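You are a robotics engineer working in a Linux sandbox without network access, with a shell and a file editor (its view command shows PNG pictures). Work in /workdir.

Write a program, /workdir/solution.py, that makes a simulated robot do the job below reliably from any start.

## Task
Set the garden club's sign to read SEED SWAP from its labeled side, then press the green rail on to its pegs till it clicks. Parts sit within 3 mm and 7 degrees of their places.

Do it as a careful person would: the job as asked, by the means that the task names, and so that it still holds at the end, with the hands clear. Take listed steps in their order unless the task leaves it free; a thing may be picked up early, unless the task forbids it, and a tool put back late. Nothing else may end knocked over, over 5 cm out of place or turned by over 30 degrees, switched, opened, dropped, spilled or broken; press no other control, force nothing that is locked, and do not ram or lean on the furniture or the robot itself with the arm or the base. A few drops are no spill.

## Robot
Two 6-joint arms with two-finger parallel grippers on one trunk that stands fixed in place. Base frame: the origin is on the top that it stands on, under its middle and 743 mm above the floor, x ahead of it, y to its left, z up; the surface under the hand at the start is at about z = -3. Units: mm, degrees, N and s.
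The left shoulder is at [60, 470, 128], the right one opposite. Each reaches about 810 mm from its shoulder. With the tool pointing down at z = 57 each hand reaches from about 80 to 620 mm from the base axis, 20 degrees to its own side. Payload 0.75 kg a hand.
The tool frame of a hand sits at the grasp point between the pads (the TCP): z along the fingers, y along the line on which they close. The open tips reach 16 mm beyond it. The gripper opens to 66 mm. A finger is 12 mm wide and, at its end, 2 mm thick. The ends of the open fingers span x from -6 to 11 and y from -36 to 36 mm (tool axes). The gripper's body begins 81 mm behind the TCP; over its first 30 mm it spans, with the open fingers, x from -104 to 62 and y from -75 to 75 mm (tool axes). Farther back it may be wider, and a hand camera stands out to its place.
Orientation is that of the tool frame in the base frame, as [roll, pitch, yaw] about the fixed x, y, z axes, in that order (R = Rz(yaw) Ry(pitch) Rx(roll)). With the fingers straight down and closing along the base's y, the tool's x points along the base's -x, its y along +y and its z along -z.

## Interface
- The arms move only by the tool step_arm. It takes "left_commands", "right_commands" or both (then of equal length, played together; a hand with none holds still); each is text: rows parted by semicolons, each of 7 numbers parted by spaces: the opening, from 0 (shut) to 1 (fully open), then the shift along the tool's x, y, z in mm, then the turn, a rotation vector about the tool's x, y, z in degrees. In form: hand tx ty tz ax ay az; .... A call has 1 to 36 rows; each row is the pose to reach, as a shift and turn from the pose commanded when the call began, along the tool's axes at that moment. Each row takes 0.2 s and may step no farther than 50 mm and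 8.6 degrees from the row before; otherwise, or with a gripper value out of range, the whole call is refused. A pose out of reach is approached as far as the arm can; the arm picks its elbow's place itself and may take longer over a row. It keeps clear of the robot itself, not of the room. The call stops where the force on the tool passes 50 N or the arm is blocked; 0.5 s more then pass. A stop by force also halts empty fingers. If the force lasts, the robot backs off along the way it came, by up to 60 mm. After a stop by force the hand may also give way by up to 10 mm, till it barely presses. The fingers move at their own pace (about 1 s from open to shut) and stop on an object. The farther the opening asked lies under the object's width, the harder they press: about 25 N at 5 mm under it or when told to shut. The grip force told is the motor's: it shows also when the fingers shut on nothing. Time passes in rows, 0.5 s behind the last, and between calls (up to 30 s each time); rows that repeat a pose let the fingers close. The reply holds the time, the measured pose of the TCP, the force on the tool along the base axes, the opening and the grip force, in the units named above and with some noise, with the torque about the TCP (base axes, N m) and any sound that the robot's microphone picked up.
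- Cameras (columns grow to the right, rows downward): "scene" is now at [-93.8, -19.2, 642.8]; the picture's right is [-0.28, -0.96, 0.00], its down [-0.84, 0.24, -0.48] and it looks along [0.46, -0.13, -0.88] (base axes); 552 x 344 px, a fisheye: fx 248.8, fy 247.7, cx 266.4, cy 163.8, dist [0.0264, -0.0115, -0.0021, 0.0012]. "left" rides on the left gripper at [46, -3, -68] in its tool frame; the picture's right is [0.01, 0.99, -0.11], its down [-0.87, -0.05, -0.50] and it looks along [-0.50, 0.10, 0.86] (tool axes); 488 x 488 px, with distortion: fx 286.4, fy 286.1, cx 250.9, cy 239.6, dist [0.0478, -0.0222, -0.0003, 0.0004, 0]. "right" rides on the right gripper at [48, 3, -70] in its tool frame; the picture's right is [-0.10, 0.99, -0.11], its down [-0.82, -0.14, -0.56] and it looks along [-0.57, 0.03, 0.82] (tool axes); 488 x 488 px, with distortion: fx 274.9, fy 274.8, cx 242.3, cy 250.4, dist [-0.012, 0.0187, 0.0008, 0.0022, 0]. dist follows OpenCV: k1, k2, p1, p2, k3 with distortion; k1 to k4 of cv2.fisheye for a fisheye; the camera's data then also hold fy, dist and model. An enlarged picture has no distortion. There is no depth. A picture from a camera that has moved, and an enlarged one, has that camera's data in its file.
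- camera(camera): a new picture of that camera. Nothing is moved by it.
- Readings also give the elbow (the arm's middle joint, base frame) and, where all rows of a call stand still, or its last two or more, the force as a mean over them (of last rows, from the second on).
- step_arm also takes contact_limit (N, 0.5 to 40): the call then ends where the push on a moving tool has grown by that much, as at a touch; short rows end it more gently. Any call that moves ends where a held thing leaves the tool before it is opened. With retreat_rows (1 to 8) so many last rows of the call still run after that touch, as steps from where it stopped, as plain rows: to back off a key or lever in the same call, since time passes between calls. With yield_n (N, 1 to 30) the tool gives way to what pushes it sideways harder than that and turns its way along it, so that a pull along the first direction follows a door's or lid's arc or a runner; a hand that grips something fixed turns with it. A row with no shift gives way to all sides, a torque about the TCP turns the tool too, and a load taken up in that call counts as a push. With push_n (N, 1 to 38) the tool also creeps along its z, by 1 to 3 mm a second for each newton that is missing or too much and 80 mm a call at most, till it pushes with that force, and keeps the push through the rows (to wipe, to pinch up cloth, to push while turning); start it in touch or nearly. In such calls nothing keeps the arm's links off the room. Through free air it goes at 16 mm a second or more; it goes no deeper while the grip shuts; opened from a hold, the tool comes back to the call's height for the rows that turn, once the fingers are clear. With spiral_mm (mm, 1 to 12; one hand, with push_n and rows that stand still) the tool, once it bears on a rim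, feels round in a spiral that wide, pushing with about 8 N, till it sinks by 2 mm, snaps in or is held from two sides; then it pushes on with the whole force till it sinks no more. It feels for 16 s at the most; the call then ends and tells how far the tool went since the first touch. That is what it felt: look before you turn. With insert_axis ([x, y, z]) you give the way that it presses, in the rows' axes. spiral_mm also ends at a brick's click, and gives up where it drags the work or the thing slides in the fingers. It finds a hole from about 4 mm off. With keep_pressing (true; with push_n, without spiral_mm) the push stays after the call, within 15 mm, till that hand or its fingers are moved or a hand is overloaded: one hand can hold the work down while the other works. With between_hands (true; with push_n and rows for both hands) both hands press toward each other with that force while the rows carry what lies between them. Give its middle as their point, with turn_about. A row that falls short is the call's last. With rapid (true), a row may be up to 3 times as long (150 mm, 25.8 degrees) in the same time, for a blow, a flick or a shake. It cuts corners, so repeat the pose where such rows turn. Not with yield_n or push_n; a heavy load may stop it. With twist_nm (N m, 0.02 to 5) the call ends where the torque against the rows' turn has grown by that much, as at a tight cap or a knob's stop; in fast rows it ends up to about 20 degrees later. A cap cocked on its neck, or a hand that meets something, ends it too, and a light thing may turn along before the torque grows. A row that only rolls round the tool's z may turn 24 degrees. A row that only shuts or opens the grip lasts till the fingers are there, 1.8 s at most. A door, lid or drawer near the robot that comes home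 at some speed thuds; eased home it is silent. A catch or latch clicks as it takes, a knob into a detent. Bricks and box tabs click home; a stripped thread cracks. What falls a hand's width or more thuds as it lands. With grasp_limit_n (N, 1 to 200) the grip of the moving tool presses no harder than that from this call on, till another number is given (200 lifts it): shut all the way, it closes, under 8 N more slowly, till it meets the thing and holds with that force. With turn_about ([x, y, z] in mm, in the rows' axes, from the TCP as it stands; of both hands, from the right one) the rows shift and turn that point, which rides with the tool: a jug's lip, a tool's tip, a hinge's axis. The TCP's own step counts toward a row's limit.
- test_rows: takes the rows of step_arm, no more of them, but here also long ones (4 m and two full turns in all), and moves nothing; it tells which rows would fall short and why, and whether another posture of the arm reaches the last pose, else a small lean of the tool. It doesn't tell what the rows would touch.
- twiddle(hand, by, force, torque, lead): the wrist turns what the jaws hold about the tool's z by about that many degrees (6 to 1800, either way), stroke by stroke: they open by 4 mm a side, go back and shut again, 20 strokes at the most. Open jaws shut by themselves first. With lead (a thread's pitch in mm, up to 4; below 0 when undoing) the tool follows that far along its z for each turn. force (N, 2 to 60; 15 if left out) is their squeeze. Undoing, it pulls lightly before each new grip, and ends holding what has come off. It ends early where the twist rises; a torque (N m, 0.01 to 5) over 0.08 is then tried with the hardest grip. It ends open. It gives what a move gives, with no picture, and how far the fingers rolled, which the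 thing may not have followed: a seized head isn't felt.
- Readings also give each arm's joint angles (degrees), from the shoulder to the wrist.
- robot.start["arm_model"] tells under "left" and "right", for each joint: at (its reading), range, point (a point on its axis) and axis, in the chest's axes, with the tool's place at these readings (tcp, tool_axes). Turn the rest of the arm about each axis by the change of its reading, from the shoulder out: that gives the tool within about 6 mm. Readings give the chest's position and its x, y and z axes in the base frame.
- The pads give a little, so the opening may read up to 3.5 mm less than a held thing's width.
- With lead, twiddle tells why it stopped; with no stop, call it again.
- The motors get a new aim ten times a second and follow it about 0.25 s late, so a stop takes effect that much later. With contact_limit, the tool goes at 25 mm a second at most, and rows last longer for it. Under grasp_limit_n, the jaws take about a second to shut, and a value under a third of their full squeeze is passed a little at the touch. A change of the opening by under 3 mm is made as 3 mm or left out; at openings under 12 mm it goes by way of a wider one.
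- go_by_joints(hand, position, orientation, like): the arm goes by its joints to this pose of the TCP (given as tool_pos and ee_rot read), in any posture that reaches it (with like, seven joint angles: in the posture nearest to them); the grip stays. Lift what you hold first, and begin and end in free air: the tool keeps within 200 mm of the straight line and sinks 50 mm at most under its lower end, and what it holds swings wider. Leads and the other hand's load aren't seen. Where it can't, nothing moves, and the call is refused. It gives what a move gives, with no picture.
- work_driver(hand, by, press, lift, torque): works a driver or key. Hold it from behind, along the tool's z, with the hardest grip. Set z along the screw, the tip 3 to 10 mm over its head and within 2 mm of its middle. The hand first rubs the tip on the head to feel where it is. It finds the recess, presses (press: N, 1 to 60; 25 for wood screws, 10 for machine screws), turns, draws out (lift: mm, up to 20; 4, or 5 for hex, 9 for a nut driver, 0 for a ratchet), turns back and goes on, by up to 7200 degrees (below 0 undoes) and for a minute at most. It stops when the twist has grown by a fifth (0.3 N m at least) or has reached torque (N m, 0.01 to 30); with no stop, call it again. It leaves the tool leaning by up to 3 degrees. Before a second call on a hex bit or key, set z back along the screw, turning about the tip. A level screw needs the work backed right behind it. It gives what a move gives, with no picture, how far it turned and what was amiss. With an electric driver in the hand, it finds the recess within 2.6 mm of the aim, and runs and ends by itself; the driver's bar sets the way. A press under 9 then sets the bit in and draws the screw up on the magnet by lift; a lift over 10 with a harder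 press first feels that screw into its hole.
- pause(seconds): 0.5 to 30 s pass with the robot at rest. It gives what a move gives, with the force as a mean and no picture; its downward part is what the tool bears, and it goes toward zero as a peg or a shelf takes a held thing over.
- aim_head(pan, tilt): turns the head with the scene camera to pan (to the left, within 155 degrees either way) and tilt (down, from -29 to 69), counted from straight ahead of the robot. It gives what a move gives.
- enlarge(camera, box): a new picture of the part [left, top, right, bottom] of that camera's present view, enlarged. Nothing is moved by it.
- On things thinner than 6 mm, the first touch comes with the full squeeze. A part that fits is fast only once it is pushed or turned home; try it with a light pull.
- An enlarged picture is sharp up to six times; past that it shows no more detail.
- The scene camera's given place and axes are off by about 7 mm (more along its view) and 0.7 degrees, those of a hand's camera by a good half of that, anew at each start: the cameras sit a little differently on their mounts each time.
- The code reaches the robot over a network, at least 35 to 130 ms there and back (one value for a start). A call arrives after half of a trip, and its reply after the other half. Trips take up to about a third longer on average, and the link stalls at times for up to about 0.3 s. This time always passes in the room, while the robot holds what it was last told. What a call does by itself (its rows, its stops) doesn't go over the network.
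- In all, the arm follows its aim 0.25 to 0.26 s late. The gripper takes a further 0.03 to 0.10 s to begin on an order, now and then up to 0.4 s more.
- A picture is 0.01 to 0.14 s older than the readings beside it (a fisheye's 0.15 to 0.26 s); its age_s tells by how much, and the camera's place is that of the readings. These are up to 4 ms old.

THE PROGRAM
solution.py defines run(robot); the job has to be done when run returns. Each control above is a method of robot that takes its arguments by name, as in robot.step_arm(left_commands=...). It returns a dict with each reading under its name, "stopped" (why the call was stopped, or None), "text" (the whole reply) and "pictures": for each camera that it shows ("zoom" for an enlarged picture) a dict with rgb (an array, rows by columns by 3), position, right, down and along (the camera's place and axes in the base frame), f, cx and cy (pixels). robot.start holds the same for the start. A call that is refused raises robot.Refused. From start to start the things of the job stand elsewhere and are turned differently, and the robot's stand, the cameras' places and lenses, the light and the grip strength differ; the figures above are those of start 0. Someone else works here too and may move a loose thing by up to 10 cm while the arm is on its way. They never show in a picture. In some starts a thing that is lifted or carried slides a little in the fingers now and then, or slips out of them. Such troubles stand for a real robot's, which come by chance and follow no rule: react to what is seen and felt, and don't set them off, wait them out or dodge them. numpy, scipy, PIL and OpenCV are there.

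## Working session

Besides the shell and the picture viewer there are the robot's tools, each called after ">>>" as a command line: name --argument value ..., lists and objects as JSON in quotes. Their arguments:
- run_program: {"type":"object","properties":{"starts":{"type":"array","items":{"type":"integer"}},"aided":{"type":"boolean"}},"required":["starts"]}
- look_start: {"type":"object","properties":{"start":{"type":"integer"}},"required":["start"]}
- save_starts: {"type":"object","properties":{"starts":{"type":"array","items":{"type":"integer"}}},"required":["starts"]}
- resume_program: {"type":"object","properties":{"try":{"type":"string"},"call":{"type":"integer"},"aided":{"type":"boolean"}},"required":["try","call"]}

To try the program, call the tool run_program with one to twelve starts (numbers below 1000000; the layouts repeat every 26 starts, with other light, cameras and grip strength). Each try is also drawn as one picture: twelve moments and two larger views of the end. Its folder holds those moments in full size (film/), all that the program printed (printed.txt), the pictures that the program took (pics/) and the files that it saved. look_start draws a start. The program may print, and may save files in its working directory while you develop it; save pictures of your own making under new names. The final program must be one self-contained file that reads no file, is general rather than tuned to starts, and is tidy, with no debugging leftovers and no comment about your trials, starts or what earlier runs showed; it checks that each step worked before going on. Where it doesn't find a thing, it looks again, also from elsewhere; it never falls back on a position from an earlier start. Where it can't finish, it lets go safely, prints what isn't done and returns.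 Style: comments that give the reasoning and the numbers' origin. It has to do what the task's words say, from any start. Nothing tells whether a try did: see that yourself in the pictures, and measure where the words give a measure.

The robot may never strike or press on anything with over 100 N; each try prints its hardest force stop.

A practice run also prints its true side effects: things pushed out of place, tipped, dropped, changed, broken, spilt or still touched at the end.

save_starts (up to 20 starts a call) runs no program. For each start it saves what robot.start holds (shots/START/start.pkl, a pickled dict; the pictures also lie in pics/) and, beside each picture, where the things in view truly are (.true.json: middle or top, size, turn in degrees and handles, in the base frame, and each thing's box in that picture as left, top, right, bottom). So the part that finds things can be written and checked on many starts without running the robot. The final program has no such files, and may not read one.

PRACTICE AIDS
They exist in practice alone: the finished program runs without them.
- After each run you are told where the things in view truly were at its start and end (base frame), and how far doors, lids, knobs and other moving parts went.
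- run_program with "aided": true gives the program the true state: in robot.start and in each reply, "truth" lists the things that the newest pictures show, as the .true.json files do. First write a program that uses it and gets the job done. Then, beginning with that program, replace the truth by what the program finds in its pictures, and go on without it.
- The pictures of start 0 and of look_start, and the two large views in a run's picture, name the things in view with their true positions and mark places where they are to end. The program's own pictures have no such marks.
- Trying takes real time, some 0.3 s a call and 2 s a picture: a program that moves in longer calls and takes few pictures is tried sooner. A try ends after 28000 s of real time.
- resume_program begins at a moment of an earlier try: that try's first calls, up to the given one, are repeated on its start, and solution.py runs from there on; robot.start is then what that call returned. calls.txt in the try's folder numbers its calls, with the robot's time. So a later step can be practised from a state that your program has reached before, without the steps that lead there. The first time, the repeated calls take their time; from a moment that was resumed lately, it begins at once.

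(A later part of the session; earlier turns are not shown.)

```bash
cd /workdir && sed -n 60,620p solution.py
```

```text
    out = np.eye(4)
    out[:3, :3] = T[:3, :3].T
    out[:3, 3] = -T[:3, :3].T @ T[:3, 3]
    return out


def apply(T, points):
    return np.asarray(points, float) @ T[:3, :3].T + T[:3, 3]


def twist(T):
    """Shift and rotation vector (degrees) of a pose: the inverse of pose()."""
    return np.r_[T[:3, 3], Rotation.from_matrix(T[:3, :3]).as_rotvec(degrees=True)]


def gap(A, B):
    """Shift and turn, along the base axes, that take pose A to pose B."""
    return np.r_[B[:3, 3] - A[:3, 3], twist(B @ inv(A))[3:]]


def displaced(T, way):
    """A pose shifted and turned along the base axes: the inverse of gap()."""
    out = pose(turn=way[3:]) @ T
    out[:3, 3] = T[:3, 3] + way[:3]
    return out


def raised(T, height):
    return pose(height * UP) @ T


def norm(v):
    return np.linalg.norm(v, axis=-1)


def yaw_of(T):
    return np.degrees(np.arctan2(T[1, 0], T[0, 0]))


# --------------------------------------------------------- the scene's model
class Frame:
    """A pose that rides on a parent frame; it may carry a shape."""

    def __init__(self, local=None, parent=None):
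        self.local = np.eye(4) if local is None else local
        self.parent = parent
        self.boxes = []      # (low corner, high corner, material)
        self.edges = np.zeros((0, 8))   # a point each mm: place, tangent, edge number, is a rim
        self.size = 1.0

    @property
    def world(self):
        return self.local if self.parent is None else self.parent.world @ self.local

    def rides_on(self, other):
        return self is other or (self.parent is not None and self.parent.rides_on(other))

    def attach(self, parent):
        """Changes the parent and keeps the pose."""
        self.local = self.world if parent is None else inv(parent.world) @ self.world
        self.parent = parent

    def point(self, *xyz):
        return apply(self.world, np.array(xyz, float) * self.size)

    def add_edge(self, a, b, rim=False):
        """A rim has something dark on its left, seen from the frame's +z."""
        a, b = np.array(a, float), np.array(b, float)
        length = norm(b - a)
        margin = min(1.5, length / 2)     # corners are rounded and blurred
        steps = np.linspace(margin, length - margin, max(1, int(length - 2 * margin) + 1))
        tangent = (b - a) / length
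        rest = np.tile([*tangent, len(self.edges), rim], (len(steps), 1))
        self.edges = np.vstack([self.edges, np.c_[a + steps[:, None] * tangent, rest]])

    def add_box(self, size, material, x=0.0, bottom=0.0):
        low = np.array([x - size[0] / 2, -size[1] / 2, bottom])
        high = np.array([x + size[0] / 2, size[1] / 2, size[2]])
        self.boxes.append((low, high, material))
        for corner in np.ndindex(2, 2, 2):
            for axis in range(3):
                if not corner[axis]:
                    a = np.where(corner, high, low)
                    self.add_edge(a, np.where(np.arange(3) == axis, high, a))

    def add_opening(self, outline, z):
        """A slot or hole in a top face; its outline runs anticlockwise."""
        for a, b in zip(outline, np.roll(outline, -1, axis=0)):
            self.add_edge([*a, z], [*b, z], rim=True)


class Rack(Frame):
    """The stand or a holder: a wooden bar with a row of slots."""

    def __init__(self, is_stand):
        super().__init__()
        self.is_stand = is_stand
        self.name = "stand" if is_stand else "holder"
        self.dims = STAND if is_stand else HOLDER
        self.slots = STAND_SLOTS if is_stand else HOLDER_SLOTS
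        self.floor = STAND_FLOOR if is_stand else HOLDER_FLOOR
        self.tiles = [None] * len(self.slots)
        self.add_box(self.dims, WOOD, bottom=STAND_FOOT if is_stand else FOOT)
        corners = np.array([[-1, -1], [1, -1], [1, 1], [-1, 1]]) * np.array(SLOT) / 2
        for x in self.slots:
            self.add_opening(corners + [x, 0], self.dims[2])
        if is_stand:
            for x in (-PEG_X, PEG_X):
                self.add_box(POST, WOOD, x, bottom=STAND[2])

    def seat(self, slot, turned=False):
        """Pose, in the rack's frame, of a tile that sits in this slot."""
        return pose(np.array([self.slots[slot], 0, self.floor]) * self.size, (0, 0, 180 * turned))

    def take(self, tile, slot, turned):
        self.tiles[slot] = tile
        tile.parent, tile.local = self, self.seat(slot, turned)
        tile.slot, tile.turned = slot, turned


class Tile(Frame):
    def __init__(self, size):
        super().__init__()
        self.name, self.size, self.dims = "tile", size, TILE
        self.letter, self.slot, self.turned = None, None, False
        self.read = False     # whether its letter was seen since it was last moved
        self.home = None      # rack, slot and way round at the start
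        self.add_box(TILE, IVORY)


class Rail(Frame):
    def __init__(self):
        super().__init__()
        self.name, self.dims = "rail", RAIL
        self.add_box(RAIL, GREEN, bottom=FOOT)
        angles = np.radians(np.arange(0, 360, 15))
        for x in (-PEG_X, PEG_X):
            self.add_opening(np.c_[np.cos(angles), np.sin(angles)] * HOLE_RADIUS + [x, 0], RAIL[2])


def cast(bodies, origin, rays):
    """What rays meet first: distance, material, and a number for that face."""
    reach = np.full(len(rays), np.inf)
    material = np.full(len(rays), TABLE)
    face = np.zeros(len(rays), int)
    count = 0
    for body in bodies:
        T = inv(body.world)
        start, way = apply(T, origin), rays @ T[:3, :3].T + 1e-12
        for low, high, kind in body.boxes:
            count += 3
            a, b = (low * body.size - start) / way, (high * body.size - start) / way
            entries = np.minimum(a, b)
            entry = entries.max(1)
            hit = (entry < np.maximum(a, b).min(1)) & (entry > 0) & (entry < reach)
            reach[hit], material[hit], face[hit] = entry[hit], kind, count + entries.argmax(1)[hit]
    return reach, material, face


# ----------------------------------------------------------------- pictures
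def camera_pose(picture):
    T = pose(picture["position"])
    axes = np.array([picture["right"], picture["down"], picture["along"]], float).T
    T[:3, :3] = Rotation.from_matrix(axes).as_matrix()
    return T


def tints(rgb):
    """Brightness, warmth and greenness as logarithms, so that differences
    between them depend neither on the light nor on the camera's colour cast.
    The 12 added keeps the grain of dark pixels from counting as colour."""
    r, g, b = np.moveaxis(np.log(rgb + 12.0), -1, 0)
    return (r + g + b) / 3, r - (g + b) / 2, g - (2 * r + b) / 3


def lookup(image, uv):
    """Bilinear values of an image at pixel positions of any shape."""
    flat = np.clip(uv, -1e4, 1e4).reshape(-1, 2).astype(np.float32)
    rows = np.resize(flat, (len(flat) // 1000 + 1, 1000, 2))     # remap takes 32767 a side at most
    out = cv2.remap(image, rows, None, cv2.INTER_LINEAR, borderMode=cv2.BORDER_REPLICATE)
    return out.reshape(-1, *image.shape[2:])[:len(flat)].reshape(uv.shape[:-1] + image.shape[2:])


class View:
    """A picture without distortion, and the frame of its camera."""

    def __init__(self, picture, frame):
        self.frame = frame
        self.rgb = cv2.GaussianBlur(np.asarray(picture["rgb"], np.float32), (0, 0), 0.7)
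        self.f, self.centre = picture["f"], np.array([picture["cx"], picture["cy"]])
        self.clear = np.zeros(self.rgb.shape[:2], np.float32)     # 0 where the robot hides things
        self.clear[3:-3, 3:-3] = 1

    @property
    def eye(self):
        return self.frame.world[:3, 3]

    def project(self, points):
        """Pixel positions and depths of points in the base frame."""
        c = apply(inv(self.frame.world), points)
        return c[..., :2] / np.maximum(c[..., 2:], 1e-3) * self.f + self.centre, c[..., 2]

    def rays(self, uv):
        d = np.c_[(uv - self.centre) / self.f, np.ones(len(uv))] @ self.frame.world[:3, :3].T
        return d / norm(d)[:, None]

    def mark(self, points, clear):
        """Marks the part of the picture that these points span as clear (1) or hidden (0)."""
        uv = np.clip(self.project(np.array(points))[0], -2e4, 2e4)
        cv2.fillConvexPoly(self.clear[3:-3, 3:-3], cv2.convexHull(uv.astype(np.int32) - 3), clear)

    def shows(self, uv):
        return lookup(self.clear, uv) > 0.99

    def colours(self, points):
        return lookup(self.rgb, self.project(points)[0])

    def maps(self):
        """How surely each pixel is wood and green, from 0 to 1. The grey top
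        is the least coloured large area, so it tells the colour cast."""
        _, warm, green = tints(cv2.GaussianBlur(self.rgb, (0, 0), 1.0))
        seen = self.clear > 0
        seen &= green < np.percentile(green[seen], 50) + 0.25
        grey = seen & (warm < np.percentile(warm[seen], 25) + 0.04)
        warm0 = np.clip(np.median(warm[grey]), -0.15, 0.15)
        green0 = np.clip(np.median(green[grey]), -0.1, 0.1)
        return np.clip((warm - warm0 - 0.1) / 0.12, 0, 1), np.clip((green - green0 - 0.12) / 0.12, 0, 1)


# --------------------------------------------------- fitting model to picture
class Matches:
    """Points on the model's edges that a view should show, and where the
    picture has an edge of the right kind within `reach` pixels of each."""

    def __init__(self, view, bodies, reach):
        self.view, self.bodies = view, bodies
        self.owner = np.concatenate([np.full(len(b.edges), i) for i, b in enumerate(bodies)])
        self.local = np.vstack([b.edges[:, :3] * b.size for b in bodies])
        tangent = np.vstack([b.edges[:, 3:6] @ b.world[:3, :3].T for b in bodies])
        edge, rim = np.vstack([b.edges[:, 6:] for b in bodies]).T
        points = self.points()
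        uv, depth = view.project(points)
        along = view.project(points + tangent)[0] - uv
        # One point every 4 pixels; an edge seen end-on is of no use.
        step = np.minimum(norm(along), 4.0)
        keep = np.diff(np.floor(np.cumsum(step) / 4.0), prepend=0) > 0
        keep &= (depth > 15) & (step > 0.1) & view.shows(uv)
        k = np.flatnonzero(keep)
        rays = points[k] - view.eye
        k = k[cast(bodies, view.eye, rays / norm(rays)[:, None])[0] > norm(rays) - 0.3]
        self.owner, self.local, uv, rim = self.owner[k], self.local[k], uv[k], rim[k] > 0
        self.edge = edge[k]
        along = along[k] / norm(along[k])[:, None]
        self.normal = np.c_[along[:, 1], -along[:, 0]]

        # What lies on either side, right at the edge and 3 pixels off.
        sides = [cast(bodies, view.eye, view.rays(uv + d * self.normal)) for d in (-3, -0.2, 0.2, 3)]
        before, after = sides[1][1], np.where(rim, DARK, sides[2][1])
        crease = (before == after) & (before != IVORY)     # a tile's faces differ well in shade
        plain = (sides[0][1] == sides[1][1]) & (sides[3][1] == sides[2][1])
        alone = (sides[0][2] == sides[1][2]) & (sides[3][2] == sides[2][2])
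        usable = np.where(before == after, alone, plain) & ~(crease & (reach > 6))
        usable &= ~(rim & (sides[3][1] == IVORY))     # a filled slot shows no rim
        for d in (-reach, reach):
            usable &= view.shows(uv + d * self.normal)
        self.outline = usable & ~crease
        self.trust = np.where(alone, 1.0, 0.5)     # a sliver of another face blurs the edge
        # Where one tile shows against another, its shadow mustn't be taken for its edge.
        least = np.where(sides[1][2] // 3 == sides[2][2] // 3, 0.05, 0.12)
        offset, strength = self._search(uv, along, before, after, least, reach)
        self.found = usable & (strength > 0)
        self.uv = uv + offset[:, None] * self.normal

    def _search(self, uv, along, before, after, least, reach):
        d = np.arange(-reach - 4, reach + 5)
        line = uv[:, None] + d[None, :, None] * self.normal[:, None]
        rgb = sum(lookup(self.view.rgb, line + t * along[:, None]) for t in (-1.5, 0, 1.5)) / 3
        slope = norm(rgb[:, 4:-2] - rgb[:, 2:-4]) / 2
        light, warm, green = (t[:, 6:-2] - t[:, 2:-6] for t in tints(rgb))

        def towards(material):
            return ((after == material) * 1.0 - (before == material))[:, None]

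        # The change of tint across the edge, in units of the least change that counts.
        change = np.abs(light) / least[:, None]
        change = np.where(towards(WOOD) != 0, towards(WOOD) * warm / 0.08, change)
        # Light from the wood can tint a tile like wood, so there a step in brightness counts too, but less.
        either = np.maximum(change, np.minimum(np.abs(light) / 0.08, 1.2))
        change = np.where(towards(WOOD) * towards(IVORY) != 0, either, change)
        change = np.where(towards(GREEN) != 0, towards(GREEN) * green / 0.08, change)
        change = np.where(towards(DARK) != 0, -light / 0.12, change)
        left, mid, right = slope[:, :-2], slope[:, 1:-1], slope[:, 2:]
        score = ((mid >= left) & (mid > right) & (mid > 2) & (change > 1)) * np.sqrt(mid) * np.minimum(change, 3)
        score = score * (1 - 0.4 * (d[4:-4] / reach) ** 2)
        best = (np.arange(len(uv)), score.argmax(1))
        between = 0.5 * (left - right)[best] / np.minimum((left - 2 * mid + right)[best], -1e-6)
        return d[4:-4][best[1]] + np.clip(between, -0.5, 0.5), score[best]

    def points(self):
        T = np.array([b.world for b in self.bodies])[self.owner]
        return np.einsum("nij,nj->ni", T[:, :3, :3], self.local) + T[:, :3, 3]

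    def misses(self):
        return np.sum((self.uv - self.view.project(self.points())[0]) * self.normal, 1)

    def slopes(self, frames):
        """Pixels across each edge per mm and degree of each frame's own motion."""
        points, view = self.points(), self.view
        c = apply(inv(view.frame.world), points)
        pull = np.c_[self.normal, -np.sum(self.normal * c[:, :2], 1) / c[:, 2]] * (view.f / c[:, 2:])
        pull = pull @ view.frame.world[:3, :3].T
        blocks = []
        for frame in frames:
            moves = np.array([b.rides_on(frame) * 1.0 - view.frame.rides_on(frame) for b in self.bodies])
            T = frame.world
            g = pull @ T[:3, :3] * moves[self.owner, None]
            blocks += [g, np.radians(np.cross(apply(inv(T), points), g))]
        return np.hstack(blocks)


class Fit:
    """Moves frames till the model's edges lie on those of the pictures.
    `free` gives for each frame how far it may be off, in mm and degrees along
    and about its own axes."""

    def __init__(self, views, bodies, free, reaches=(12, 6, 3, 3)):
        self.views, self.bodies = views, bodies
        start = [frame.local for frame in free]
        spread = np.concatenate(list(free.values())).astype(float)
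        x = np.zeros(len(spread))       # in units of the spreads
        for reach in reaches:
            self.matches = [Matches(view, bodies, reach) for view in views]
            for tolerance in (reach / 2, reach / 3, reach / 5, reach / 5):
                information, pull = np.eye(len(x)), -x
                for m in self.matches:
                    miss, J = m.misses(), m.slopes(free) * spread
                    # Wrong matches lose their weight. Neighbouring points err
                    # alike, so each counts as good to a pixel only.
                    weight = m.found * m.trust / (1 + (miss / (1.5 * tolerance)) ** 2) ** 2 / max(1.0, tolerance) ** 2
                    information = information + J.T @ (J * weight[:, None])
                    pull = pull + J.T @ (weight * miss)
                x = x + np.linalg.solve(information, pull)
                for frame, T, step in zip(free, start, (x * spread).reshape(-1, 6)):
                    frame.local = T @ pose(step[:3], step[3:])
        # Short edges are the only ones that tell the place along a row, so
        # no edge counts for more than 5 points, however long it is.
        self.expected, self.met = np.zeros(len(bodies)), np.zeros(len(bodies))
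        for m in self.matches:
            _, edge = np.unique(m.edge * len(bodies) + m.owner, return_inverse=True)
            share = m.outline * np.minimum(1, 5 / np.maximum(1, np.bincount(edge, m.outline)))[edge]
            np.add.at(self.expected, m.owner, share)
            np.add.at(self.met, m.owner, share * (m.found & (np.abs(m.misses()) < 1.5)))

    def support(self, *bodies):
        """Share and number of these bodies' outline points that lie on an edge."""
        k = [self.bodies.index(b) for b in bodies or self.bodies]
        return self.met[k].sum() / max(1.0, self.expected[k].sum()), self.met[k].sum()


def best_fit(views, bodies, free, reaches, frame, guesses, judged, enough=0.85):
    """Fits from one guess of a frame's pose after another, till the judged bodies
    match well. Moves nothing: returns how well they matched at best (0 to 1),
    that Fit, and the poses that it found."""
    known = {f: f.local for f in free}
    best = (-1,)
    for guess in guesses:
        frame.local = guess
        fit = Fit(views, bodies, free, reaches)
        share, count = fit.support(*judged)
        score = share * min(1, count / 5) - 0.05 * (guess is not guesses[0])     # the first is the likeliest
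        best = max(best, (score, fit, {f: f.local for f in free}), key=lambda result: result[0])
        for f in free:
            f.local = known[f]
        if share > enough and count > 5:
            break
    return best


def swing_to_match(view, bodies, span):
    """The turn of the camera, within `span` degrees about each axis, with which
    the model's wood and green best cover the picture's. Areas, unlike edges,
    can't be mistaken for their neighbours, so this comes before a Fit."""
    cell = 6
    margin = int(np.tan(np.radians(span)) * view.f * 1.3 / cell) + 1
    size = np.array(view.clear.shape[::-1]) // cell
    clear = cv2.resize(view.clear, size, interpolation=cv2.INTER_AREA) > 0.5
    seen = [clear * (2 * cv2.resize(m, size, interpolation=cv2.INTER_AREA) - 1) for m in view.maps()]
    seen = cv2.GaussianBlur(np.dstack(seen).astype(np.float32), (0, 0), 0.8)
    seen[[0, -1]], seen[:, [0, -1]] = 0, 0
    grid = np.stack(np.meshgrid(*(np.arange(-margin, n + margin, 1.5) for n in size)), -1).reshape(-1, 2)
    rays = view.rays((grid + 0.5) * cell)
    material = cast(bodies, view.eye, rays)[1]
    chosen = (material == WOOD) | (material == GREEN)
    rays, channel = rays[chosen] @ view.frame.world[:3, :3], (material[chosen] == GREEN) * 1
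    best = np.zeros(3)
    if not len(rays):
        return best
    for half, steps in ((span, 9), (span / 4, 5)):
        turns = best + np.array(list(np.ndindex(steps, steps, steps))) * (2 * half / (steps - 1)) - half
        c = rays @ Rotation.from_rotvec(turns, degrees=True).as_matrix()
        uv = (c[..., :2] / np.maximum(c[..., 2:], 0.05) * view.f + view.centre) / cell - 0.5
        score = lookup(seen, uv)[:, np.arange(len(rays)), channel].sum(1)
        best = turns[np.argmax(score - 0.01 * abs(score.max()) * (norm(turns) / span) ** 2)]
    return best


# ------------------------------------------------------------------ reading
# The tiles' typeface in cells of 1.5 mm. B and R are here so that they are
# not taken for a D, E or P.
LETTERS = "ABDEPRSW"
TYPEFACE = """
....####.... .#######.... .#######.... ..########.. .########... .#######.... ...#####.... .##.....##....###.
....####.... .#########.. .#########.. ..########.. .#########.. .#########.. ..########.. .###....###...###.
....####.... .##########. .##########. ..########.. .##########. .#########.. .#########.. .###...####...###.
....####.... .###...####. .###...####. ..###....... .###...####. .###...####. .###...####. .###...####...###.
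...######... .###....###. .###....###. ..###....... .###....###. .###....###. .###...####. .###...####...###.
...######... .###....###. .###....###. ..###....... .###....###. .###....###. .###....###. ..###..####..###..
...######... .###....###. .###....###. ..###....... .###....###. .###....###. .####....... ..###..#####.###..
...######... .###...####. .###....###. ..####...... .###...####. .###...####. .#####...... ..###.######.###..
..#######... .#########.. .###....###. ..#######... .##########. .#########.. ..#####..... ..###.######.###..
..####.###.. .#########.. .###....###. ..#######... .#########.. .#########.. ...#####.... ..###.##########..
..###..###.. .##########. .###....###. ..#######... .########... .########... ....#####... ..#######.######..
..###..###.. .###...####. .###....###. ..####...... .####....... .###..###... .....#####.. ...#####..#####...
..########.. .###....###. .###....###. ..###....... .###........ .###..###... ......#####. ...#####..#####...
.##########. .###....###. .###....###. ..###....... .###........ .###..####.. ..##...####. ...#####..#####...
.##########. .###....###. .###....###. ..###....... .###........ .###...###.. .###....###. ...#####..#####...
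.####..####. .###....###. .###....###. ..###....... .###........ .###...###.. .###....###. ...#####...####...
.###....###. .###....###. .###...####. ..####...... .###........ .###...####. .####..####. ...####....####...
.###....###. .##########. .#########.. ..########.. .###........ .###...####. ..#########. ....###....###....
####....#### .#########.. .#########.. ..########.. .###........ .###....###. ..########.. ....###....###....
.##.....#### .########... .#######.... ..########.. .###........ .###....###. ....#####... ....###.....##....
"""
CELL = 1.5
LETTER_MIDDLE = 38.7      # its height on a tile


def glyph(letter):
    """A letter's ink, 24 by 20 cells, blurred like a picture of it."""
    ink = np.array([[c == "#" for c in row] for row in TYPEFACE.split()[LETTERS.index(letter)::len(LETTERS)]])
    margin = (20 - ink.shape[1]) // 2
    return cv2.GaussianBlur(np.pad(ink * 1.0, ((2, 2), (margin, margin))), (0, 0), 0.7)


def in_sight(view, bodies, points):
    rays = points - view.eye
    free = cast(bodies, view.eye, rays / norm(rays)[:, None])[0] > norm(rays) - 0.5
    return free & view.shows(view.project(points)[0])


def read_face(view, bodies, tile, back):
    """How well a face's likeliest letter matches (0 to 1), and that letter.
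    A blank or hidden face matches none."""
    down, across = np.mgrid[-11.5:12, -9.5:10].reshape(2, -1) * CELL
    face = tile.world @ pose(turn=(0, 0, 180 * back))
    cells = np.c_[across, np.full(len(down), -TILE[1] / 2), LETTER_MIDDLE - down]
    if in_sight(view, bodies, apply(face, cells * tile.size)).mean() < 0.97:
        return 0.0, None
    shifts = np.array([[x, 0, z] for x in np.arange(-2.25, 2.3, 0.75) for z in np.arange(-3.75, 3.8, 0.75)])
    red = view.colours(apply(face, (cells + shifts[:, None]) * tile.size))[..., 0]     # green ink is darkest in red
    ink = 1 - red / red.mean(1, keepdims=True)
    glyphs = np.array([glyph(letter).ravel() for letter in LETTERS])
    glyphs = (glyphs - glyphs.mean(1, keepdims=True)) / glyphs.std(1, keepdims=True)
    # A letter's contrast is about 0.35; the 0.08 keeps faint shading from matching.
    match = (ink @ glyphs.T / len(down) / np.hypot(ink.std(1, keepdims=True), 0.08)).max(0)
    return match.max(), LETTERS[match.argmax()]


def label_greenness(view, bodies, stand, back):
    """How much greener the middle of a side of the stand is than the wood
    next to it: the label is green and 150 mm long. None if that is hidden."""
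    x, z = np.mgrid[-140:141:4, 10:20:2].reshape(2, -1)
    points = apply(stand.world, np.c_[x, np.full(len(x), STAND[1] / 2 * (1 if back else -1)), z] * stand.size)
    seen, green = in_sight(view, bodies, points), tints(view.colours(points))[2]
    middle, ends = seen & (np.abs(x) < 65), seen & (np.abs(x) > 85)
    if min(middle.sum(), ends.sum()) < 25:
        return None
    return np.median(green[middle]) - np.median(green[ends])


# ------------------------------------------- the table, by the scene camera
class Trouble(Exception):
    """A step did not work; the message says which."""


TOP_Z = -3.0     # the model's table top. Hands find their true height over it in their own pictures.
AREA = ((40, 640), (-580, 580))     # the top in front of the robot, in x and y


def enlarged(robot, name, lens, points, margin):
    """An undistorted picture round points given in the camera's frame."""
    radius = norm(points[:, :2]) + 1e-9
    angle = np.minimum(np.arctan2(radius, points[:, 2]), 1.4)
    reach = angle if lens.get("model") == "fisheye" else np.tan(angle)
    uv = points[:, :2] * (reach / radius)[:, None] * lens["f"] + [lens["cx"], lens["cy"]]
    size = np.array(lens["rgb"].shape[1::-1])
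    low = np.clip(uv.min(0) - margin, 0, size - 60)
    high = np.clip(uv.max(0) + margin, low + 60, size)
    return robot.enlarge(camera=name, box=[int(v) for v in (*low, *high)])["pictures"]["zoom"]


def corners(*bodies):
    return np.array([body.point(*np.where(corner, high, low))
                     for body in bodies for low, high, _ in body.boxes for corner in np.ndindex(2, 2, 2)])


def sliding(mm, degrees):
    """The freedom of a thing that stays flat on what it stands on."""
    return [mm, mm, 0, 0, 0, degrees]


class World:
    """Where the stand, the holders, the tiles and the rail are."""

    def __init__(self, robot):
        self.robot = robot
        self.lens = robot.start["pictures"]["scene"]
        self.eye = Frame()
        self.stand, self.holders, self.rail = Rack(True), [Rack(False), Rack(False)], Rail()
        self.racks = [self.stand] + self.holders
        self.tiles = []
        for holder in self.holders:
            for slot in range(len(holder.slots)):
                self.tiles.append(Tile(1.0))
                holder.take(self.tiles[-1], slot, False)
        self.head, self.surveyed = None, False

    @property
    def bodies(self):
        """All parts but the tiles that are neither in a slot nor in a hand."""
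        return self.racks + [self.rail] + [tile for tile in self.tiles if tile.parent is not None]

    @property
    def bars(self):
        """The long parts that lie on the top."""
        return [body for body in [self.rail] + self.racks if body.parent is None]

    @property
    def scale(self):
        return self.stand.size

    def family(self, body):
        return [b for b in self.bodies if b.rides_on(body)]

    def picture(self, points, margin=8):
        return enlarged(self.robot, "scene", self.lens, apply(inv(self.eye.world), points), margin)

    def overview(self):
        (near, far), (right, left) = AREA
        middle = (near + far) / 2
        bounds = [[near, 0, 0], [far, 0, 0], [middle, right, 0], [middle, left, 0]]
        return View(self.picture(bounds, 0), self.eye)

    def close_view(self, body):
        return View(self.picture(corners(*self.family(body))), self.eye)

    def find_bar(self, view, body, known):
        """Puts a body where a bar of its colour and size shows best, apart from
        the known bodies. Returns the length that it has there."""
        cell = 4.0
        xs, ys = (np.arange(low, high, cell) for low, high in AREA)
        grid = np.stack(np.meshgrid(xs, ys, [TOP_Z + body.dims[2] / 2], indexing="ij"), -1)[:, :, 0]
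```

```bash
cd /workdir && sed -n 60,172p src/30_world.py; cat src/45_look.py src/55_stock.py src/90_run.py
```

```text
        return self.stand.size

    def family(self, body):
        return [b for b in self.bodies if b.rides_on(body)]

    def picture(self, points, margin=8):
        return enlarged(self.robot, "scene", self.lens, apply(inv(self.eye.world), points), margin)

    def overview(self):
        (near, far), (right, left) = AREA
        middle = (near + far) / 2
        bounds = [[near, 0, 0], [far, 0, 0], [middle, right, 0], [middle, left, 0]]
        return View(self.picture(bounds, 0), self.eye)

    def close_view(self, body):
        return View(self.picture(corners(*self.family(body))), self.eye)

    def find_bar(self, view, body, known):
        """Puts a body where a bar of its colour and size shows best, apart from
        the known bodies. Returns the length that it has there."""
        cell = 4.0
        xs, ys = (np.arange(low, high, cell) for low, high in AREA)
        grid = np.stack(np.meshgrid(xs, ys, [TOP_Z + body.dims[2] / 2], indexing="ij"), -1)[:, :, 0]
        uv = view.project(grid)[0]
        taken = cast(known, view.eye, view.rays(uv.reshape(-1, 2)))[1].reshape(grid.shape[:2]) != TABLE
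        plan = (lookup(view.maps()[body is self.rail], uv) * view.shows(uv) * ~taken).astype(np.float32)
        length, width = body.dims[0] * body.size, body.dims[1] * body.size + 8     # a side face shows too
        span = np.arange(-62, 63) * cell
        best = (-np.inf,)
        for yaw in np.radians(np.arange(-180, 0, 2)):
            along = np.abs(span[:, None] * np.cos(yaw) + span * np.sin(yaw)) - length / 2
            across = np.abs(span * np.cos(yaw) - span[:, None] * np.sin(yaw)) - width / 2
            outside = np.maximum(along, across)
            kernel = ((outside <= 0) - 0.5 * ((outside > 0) & (outside < 12))) / np.sum(outside <= 0)
            score = cv2.filter2D(plan, -1, kernel.astype(np.float32), borderType=cv2.BORDER_CONSTANT)
            best = max(best, (score.max(), yaw, score.argmax()))
        found = pose([*grid.reshape(-1, 3)[best[2], :2], TOP_Z], (0, 0, np.degrees(best[1])))
        # Both ends look alike: keep the way round that is nearer the last known one.
        if found[:3, 0] @ body.world[:3, 0] < 0:
            found = found @ pose(turn=(0, 0, 180))
        body.parent, body.local = None, found
        spots = apply(inv(found), grid[plan > 0.5])
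        spots = spots[(np.abs(spots[:, 1]) < width / 2) & (np.abs(spots[:, 0]) < 0.6 * length), 0]
        if len(spots) < 20:
            return length
        ends = np.percentile(spots, [2, 98])
        if body is self.rail and np.ptp(ends) > 0.8 * length:
            body.local = found @ pose([ends.mean(), 0, 0])
        return np.ptp(ends) / 0.96

    def rescale(self, factor):
        """Enlarges all parts alike, each about its own place."""
        for body in self.bodies:
            body.size *= factor
            if body.parent is not None:
                body.local[:3, 3] *= factor

    def fit_with_camera(self, views, spread, reaches):
        """Fits all parts together with the camera's tilt and distance. A picture
        can't tell a nearer camera from larger parts, so the camera's given
        place is kept and the difference goes into the parts' scale."""
        place = self.eye.world[:3, 3]
        rig = Frame(pose([250, 0, TOP_Z]))
        self.eye.attach(rig)
        free = {rig: [0, 0, 20, 0.5, 0.5, 0]}
        free.update({body: sliding(spread, spread / 3) for body in self.bars})
        fit = Fit(views, self.bodies, free, reaches)
        self.eye.attach(None)
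        seen_from = self.eye.local[:3, 3].copy()
        factor = (place[2] - TOP_Z) / (seen_from[2] - TOP_Z)
        self.rescale(factor)
        for frame in self.bars + [self.eye]:
            frame.local[:3, 3] = place + (frame.local[:3, 3] - seen_from) * factor
        return fit

    def find_all(self, view):
        """The rail comes first, as its length gives the size of the rest."""
        known = []
        for body in self.bars:
            body.local = pose(turn=(0, 0, -90))      # its -y side towards the robot
            length = self.find_bar(view, body, known)
            if body is self.rail:
                self.rescale(np.clip(length / RAIL[0], 0.9, 1.1) / self.scale)
            known += self.family(body)

    def find_moved(self, view):
        """A part keeps its last place unless it shows better where its colour is."""
        for body in self.bars:
            last = pose([*body.local[:2, 3], TOP_Z], (0, 0, yaw_of(body.local)))
            self.find_bar(view, body, [other for other in self.bodies if not other.rides_on(body)])
            guesses = [last] + [body.local @ pose([0, y, 0]) for y in (0, -12, 12)]     # tiles hide its far half
            body.local = best_fit([view], self.bodies, {body: sliding(10, 3)}, (10, 6, 4, 3),
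                                  body, guesses, self.family(body))[2][body]

    def survey(self):
        """Finds the parts that lie on the top, if need be with the head turned
        otherwise, and returns a close view of each. The hands have to be away."""
        for head in ((0, 60), (10, 54), (-10, 66)):
            if head != self.head:
                self.robot.aim_head(pan=head[0], tilt=head[1])
                self.head, self.eye.local = head, camera_pose(self.robot.camera(camera="scene")["pictures"]["scene"])
            view = self.overview()
            (self.find_moved if self.surveyed else self.find_all)(view)
            self.fit_with_camera([view], 10, (10, 6, 4, 3))
            views = {body: self.close_view(body) for body in self.bars}
            fit = self.fit_with_camera(list(views.values()), 4, (10, 6, 3, 3))
            missing = [body.name for body in self.bars if fit.support(body)[0] < 0.6]
            if not missing:
                self.surveyed = True
                return views
        raise Trouble("the scene camera doesn't find the " + " and the ".join(missing))


# -------------------------------------------------- looking with a hand camera
# How far a hand may be from where it is thought to be, in mm and degrees, after a short and after a long way.
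AFTER_STEP = [3, 3, 3, 0.7, 0.7, 0.7]
AFTER_TRAVEL = [8, 8, 8, 3, 3, 3]
# How far a held tile may shift from one picture to the next, and how far when
# it has slid. The pads leave it free only in the plane between them.
IN_HAND = [0.3, 0.1, 0.3, 0.3, 1.5, 0.3]
SLID = [1.0, 0.1, 3.0, 0.3, 3.0, 0.3]
# Guesses of how it has turned (degrees) and sunk (mm): by itself, and after a knock.
SLIDES = (list(product((0, -5, 5), (0, -2, 2, -4, 4, 6, 8, 10, 13))),
          list(product((-10, 10, -16, 16, -22, 22, -28, 28), (0, -4, 4, -8, 8))))


def follow_slide(world, arm, views, share):
    """A pose of the pads' frame with which the held tile matches far better than by `share`, if there is one."""
    for slides in SLIDES:
        guesses = [inv(arm.pose) @ raised(arm.pads.world, -down) @ pose(turn=(0, turn, 0)) for turn, down in slides]
        best, _, found = best_fit(views, world.bodies, {arm.pads: SLID}, (8, 4, 3), arm.pads, guesses, [arm.held], 0.95)
        if best > max(0.7, share + 0.12):
            dbg('SLID', '%.2f %.2f' % (share, best), twist(inv(arm.pads.local) @ found[arm.pads]))
            return found
        if best > 0.7:
            break
    return {}


def hand_guesses(world, arm, anchor, view, after_travel):
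    """Where the hand may be, the likeliest first, and how far it may be off each guess."""
    along, across = anchor.world[:3, :2].T
    if anchor is world.rail:
        # A thin bar doesn't show a roll about it, so what is amiss sideways is put down to the hand's place.
        guesses = [pose(across * y) @ arm.pose for y in sorted(range(-35, 36, 5), key=abs)]
        return (guesses, [8, 12, 8, 0.7, 2, 2]) if after_travel else (guesses[:3], AFTER_STEP)
    if not after_travel:
        return [pose(along * x) @ arm.pose for x in (0, -4, 4)], AFTER_STEP
    # One edge is easily taken for the next, so there are guesses along the row and in height.
    shifts = [(0, 0), (-7, 0), (7, 0), (0, -10), (0, 10), (-14, 0), (14, 0), (0, -20), (0, 20), (-21, 0), (21, 0)]
    swung = arm.eye.world @ pose(turn=swing_to_match(view, world.bodies, 8)) @ inv(arm.eye.local)
    return [pose(along * x + UP * z) @ T for (x, z), T in product(shifts, (arm.pose, swung))], AFTER_TRAVEL


def look(world, arm, anchor, zoom=None, after_travel=False):
    """Finds the hand's true pose against one thing, the anchor, and that of a tile
    in the hand; returns the Fit. `zoom` gives points to enlarge in a second picture."""
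    views = [arm.view()] + ([] if zoom is None else [arm.view(np.array(zoom))])
    guesses, spread = hand_guesses(world, arm, anchor, views[0], after_travel)
    # The other things help, but are known only to the scene camera's 2 mm; tiles have play in their slots.
    free = {body: sliding(2, 0.5) for body in world.bars if body is not anchor}
    free.update({tile: [0.3, 0.3, 0, 0.5, 0, 1] for tile in world.tiles if tile.parent in world.racks})
    free.update({arm.pads: IN_HAND, arm.hand: spread})
    reaches = (20, 10, 5, 3, 3) if after_travel else (12, 6, 3, 3)
    share, fit, found = best_fit(views, world.bodies, free, reaches, arm.hand, guesses, world.family(anchor))
    if share < 0.55:
        raise Trouble(f"the {arm.name} hand's camera doesn't find the {anchor.name} where it was")
    arm.seen_at(found[arm.hand])
    if arm.held and fit.support(arm.held)[0] < 0.8:
        found.update(follow_slide(world, arm, views, fit.support(arm.held)[0]))
    arm.pads.local = found[arm.pads]
    return fit


# ------------------------------------------------------- which tile is where
def make_room(arms, arm=None):
    """Parks all arms but this one."""
    for other in arms:
        if other is not arm:
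            other.park()


def slot_is_filled(view, rack, slot):
    """A tile hides the wood behind its slot; wood is warmer than ivory by 0.4 or more."""
    def warmth(y, z):
        points = [rack.point(rack.slots[slot] + x, y, rack.dims[2] + z) for x in range(-12, 13, 2)]
        return np.median(tints(view.colours(np.array(points)))[1])

    front = np.sign(apply(inv(rack.world), view.eye)[1])
    dbg('warmth', rack.name, slot, round(float(warmth(16 * front, 0) - warmth(0, 20)), 2), rack.tiles[slot] is not None)
    return warmth(16 * front, 0) - warmth(0, 20) > 0.18


def note_letters(world, views):
    """Names the tiles whose letters show, and turns their frames to match."""
    for tile in world.tiles:
        if views and tile.parent in world.racks:
            match, letter, back = max(((*read_face(view, world.bodies, tile, back), back)
                                       for view in views for back in (False, True)), key=lambda reading: reading[0])
            if match > 0.7:      # letters match by over 0.9, blank faces by under 0.2
                tile.letter, tile.read = letter, True
                tile.parent.take(tile, tile.slot, tile.turned != back)


def take_stock(world, arms):
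    """Checks the model against the scene camera's pictures, and returns these."""
    make_room(arms)
    views = world.survey()
    filled = {(rack, slot): slot_is_filled(views[rack], rack, slot)
              for rack in world.racks for slot in range(len(rack.slots))}
    for rack, slot in filled:
        tile = rack.tiles[slot]
        if tile and not filled[rack, slot]:
            rack.tiles[slot], tile.parent, tile.read = None, None, False
    strays = [tile for tile in world.tiles if tile.parent is None]
    for rack, slot in filled:
        if filled[rack, slot] and not rack.tiles[slot] and strays:
            rack.take(strays.pop(), slot, False)
    note_letters(world, views.values())
    return views


def look_from_behind(world, arms, rack, x):
    """Pictures of the side of a rack that is turned away from the scene camera."""
    away = np.sign(rack.world[0, 1])
    nearest = sorted(arms, key=lambda arm: -arm.side * rack.point(x, 0, 0)[1])
    for (distance, lean), arm in product(((86, 25), (60, 20), (30, 15), (0, 10)), nearest):
        goal = pose(rack.point(x, away * distance, 195)) @ pointing_down(yaw_of(rack.world) + 90 * away, lean)
        if arm.reaches(goal):
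            make_room(arms, arm)
            arm.opening = OPEN
            arm.swing(goal)
            row = [rack.point(x + dx, 0, z) for dx in (-135, 135) for z in (20, 80)]
            return look(world, arm, rack, row, after_travel=True).views
    return []


def read_letters(world, arms):
    """Reads the tiles that face away, if need be from more than one place."""
    for rack, shift in product(world.racks, (0, 30, -30, 60)):
        unread = [rack.slots[tile.slot] for tile in rack.tiles if tile and not tile.read]
        if unread:
            middle = np.sign(unread[0]) * 96 * rack.is_stand      # of a word, or of the holder
            note_letters(world, look_from_behind(world, arms, rack, middle + shift))
    letters = [tile.letter for tile in world.tiles if tile.parent is not None]
    missing = sorted({letter for letter in TEXT if letters.count(letter) < TEXT.count(letter)})
    if missing:
        raise Trouble("no tile was found for " + ", ".join(missing))


def find_label(world, arms, view):
    """Turns the stand's frame so that its -y side is the labeled one."""
    stand = world.stand
    for x in (None, -50, 50):
        views = [view] if x is None else look_from_behind(world, arms, stand, x)
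        for seen, back in product(views, (False, True)):
            if (label_greenness(seen, world.bodies, stand, back) or 0) > 0.12:     # half of a label's
                stand.local = stand.local @ pose(turn=(0, 0, 180 * back))
                return
    raise Trouble("the stand's label wasn't found")


# -------------------------------------------------------------------- the job
TRIES = 6      # for each step


def find_parts(world, arms):
    for arm in arms:
        arm.go_to_rest()
        arm.calibrated = arm.calibrated or arm.calibrate()
    views = take_stock(world, arms)
    find_label(world, arms, views[world.stand])
    read_letters(world, arms)
    for tile in world.tiles:
        tile.home = (tile.parent, tile.slot, tile.turned)
    dbg('scale', world.scale, [(t.letter, t.turned) for t in world.tiles])


def set_tiles(world, arms):
    """Moves tiles till fresh pictures leave nothing more to do."""
    for arm in arms:
        if arm.held:
            put_away(world, arm)
    for _ in range(3):
        read_letters(world, arms)
        moves = Planner(world, arms).plan()
        if not moves:
            return
        for move in moves:
            dbg('MOVE', move.arm.name, move.lean, world.racks.index(move.source.rack), move.source.slot, '>', world.racks.index(move.target.rack), move.target.slot)
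            make_room(arms, move.arm)
            pick(world, move.arm, move.source, move.source_side, move.lean)
            place(world, move.arm, move.target, move.arm.held.turned != (move.source_side != move.target_side))
        take_stock(world, arms)
    raise Trouble("the sign doesn't read right")


def put_rail_on(world, arms):
    if world.rail.parent is world.stand:
        return
    arm = next((arm for arm in arms if arm.held), None) or pick_rail(world, arms)
    for hand in arms:
        hand.heard_click = False
    try:
        lower_rail(world, arm)
    except Trouble:
        if not arm.heard_click:      # after a click, lifting the rail for another try would lift the stand
            raise
    seat = rail_seat(world)
    arm.release()
    world.rail.local = seat
    world.rail.attach(world.stand)
    arm.move(raised(arm.pose, 45), 10)


def press_rail(world, arms):
    """Presses in the middle, and near the ends only if that brings no click."""
    for x in (0, -140, 140, 0):
        if not any(arm.heard_click for arm in arms):
            press_at(world, arms, x)
    make_room(arms)
    if not any(arm.heard_click for arm in arms):
        raise Trouble("no click was heard")
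    views, free = end_views(world)
    free.update({world.stand: sliding(4, 1), world.rail: [0.2, 0.2, 0.2, 0, 0, 0.05]})
    fit = Fit(views, world.family(world.stand), free)
    dbg('final rail', hole_offsets(world), fit.support(world.rail), fit.support(world.stand))
    if fit.support(world.rail)[0] < 0.6:
        raise Trouble("the rail doesn't lie on both posts")


def let_go(arm):
    """Lowers what the hand holds to where it was taken from, and leaves."""
    if arm.held:
        arm.rise()
        goal, arm.bend, arm.offset = arm.at_grasp
        arm.swing(arm.within_reach(raised(goal, TRAVEL_Z - goal[2, 3])))
        arm.move(raised(goal, 25), 10)
        borne = arm.force[2]
        for _ in range(8):
            if arm.force[2] < borne + 8:      # more than the joints' friction explains
                arm.lift(arm.pose[:3, 3], -3.5)
        arm.release()
    arm.park()


def recover(world, arms):
    """After a step went wrong: hands away, and a fresh look at everything."""
    for arm in arms:
        if arm.held and not arm.feels(arm.held):
            arm.release()
        if arm.held is world.rail:      # a parked hand would swing it against its own arm
            let_go(arm)
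        arm.park()
        arm.forget()
    take_stock(world, arms)


STEPS = (("find the parts", find_parts), ("set the tiles", set_tiles),
         ("put the rail on", put_rail_on), ("press the rail home", press_rail))


def run(robot):
    world = World(robot)
    arms = [Arm(robot, "left"), Arm(robot, "right")]
    for number, (task, step) in enumerate(STEPS):
        for attempt in range(TRIES):
            try:
                if attempt:
                    recover(world, arms)
                step(world, arms)
                break
            except (Trouble, robot.Refused) as trouble:
                print(f"Trying to {task}: {trouble}")
        else:
            for arm in arms:
                try:
                    let_go(arm)
                except (Trouble, robot.Refused) as trouble:
                    print(f"Trying to let go: {trouble}")
            print("Not done:", ", ".join(task for task, _ in STEPS[number:]))
            return
    print("The sign reads SEED SWAP and the rail has clicked home.")
```

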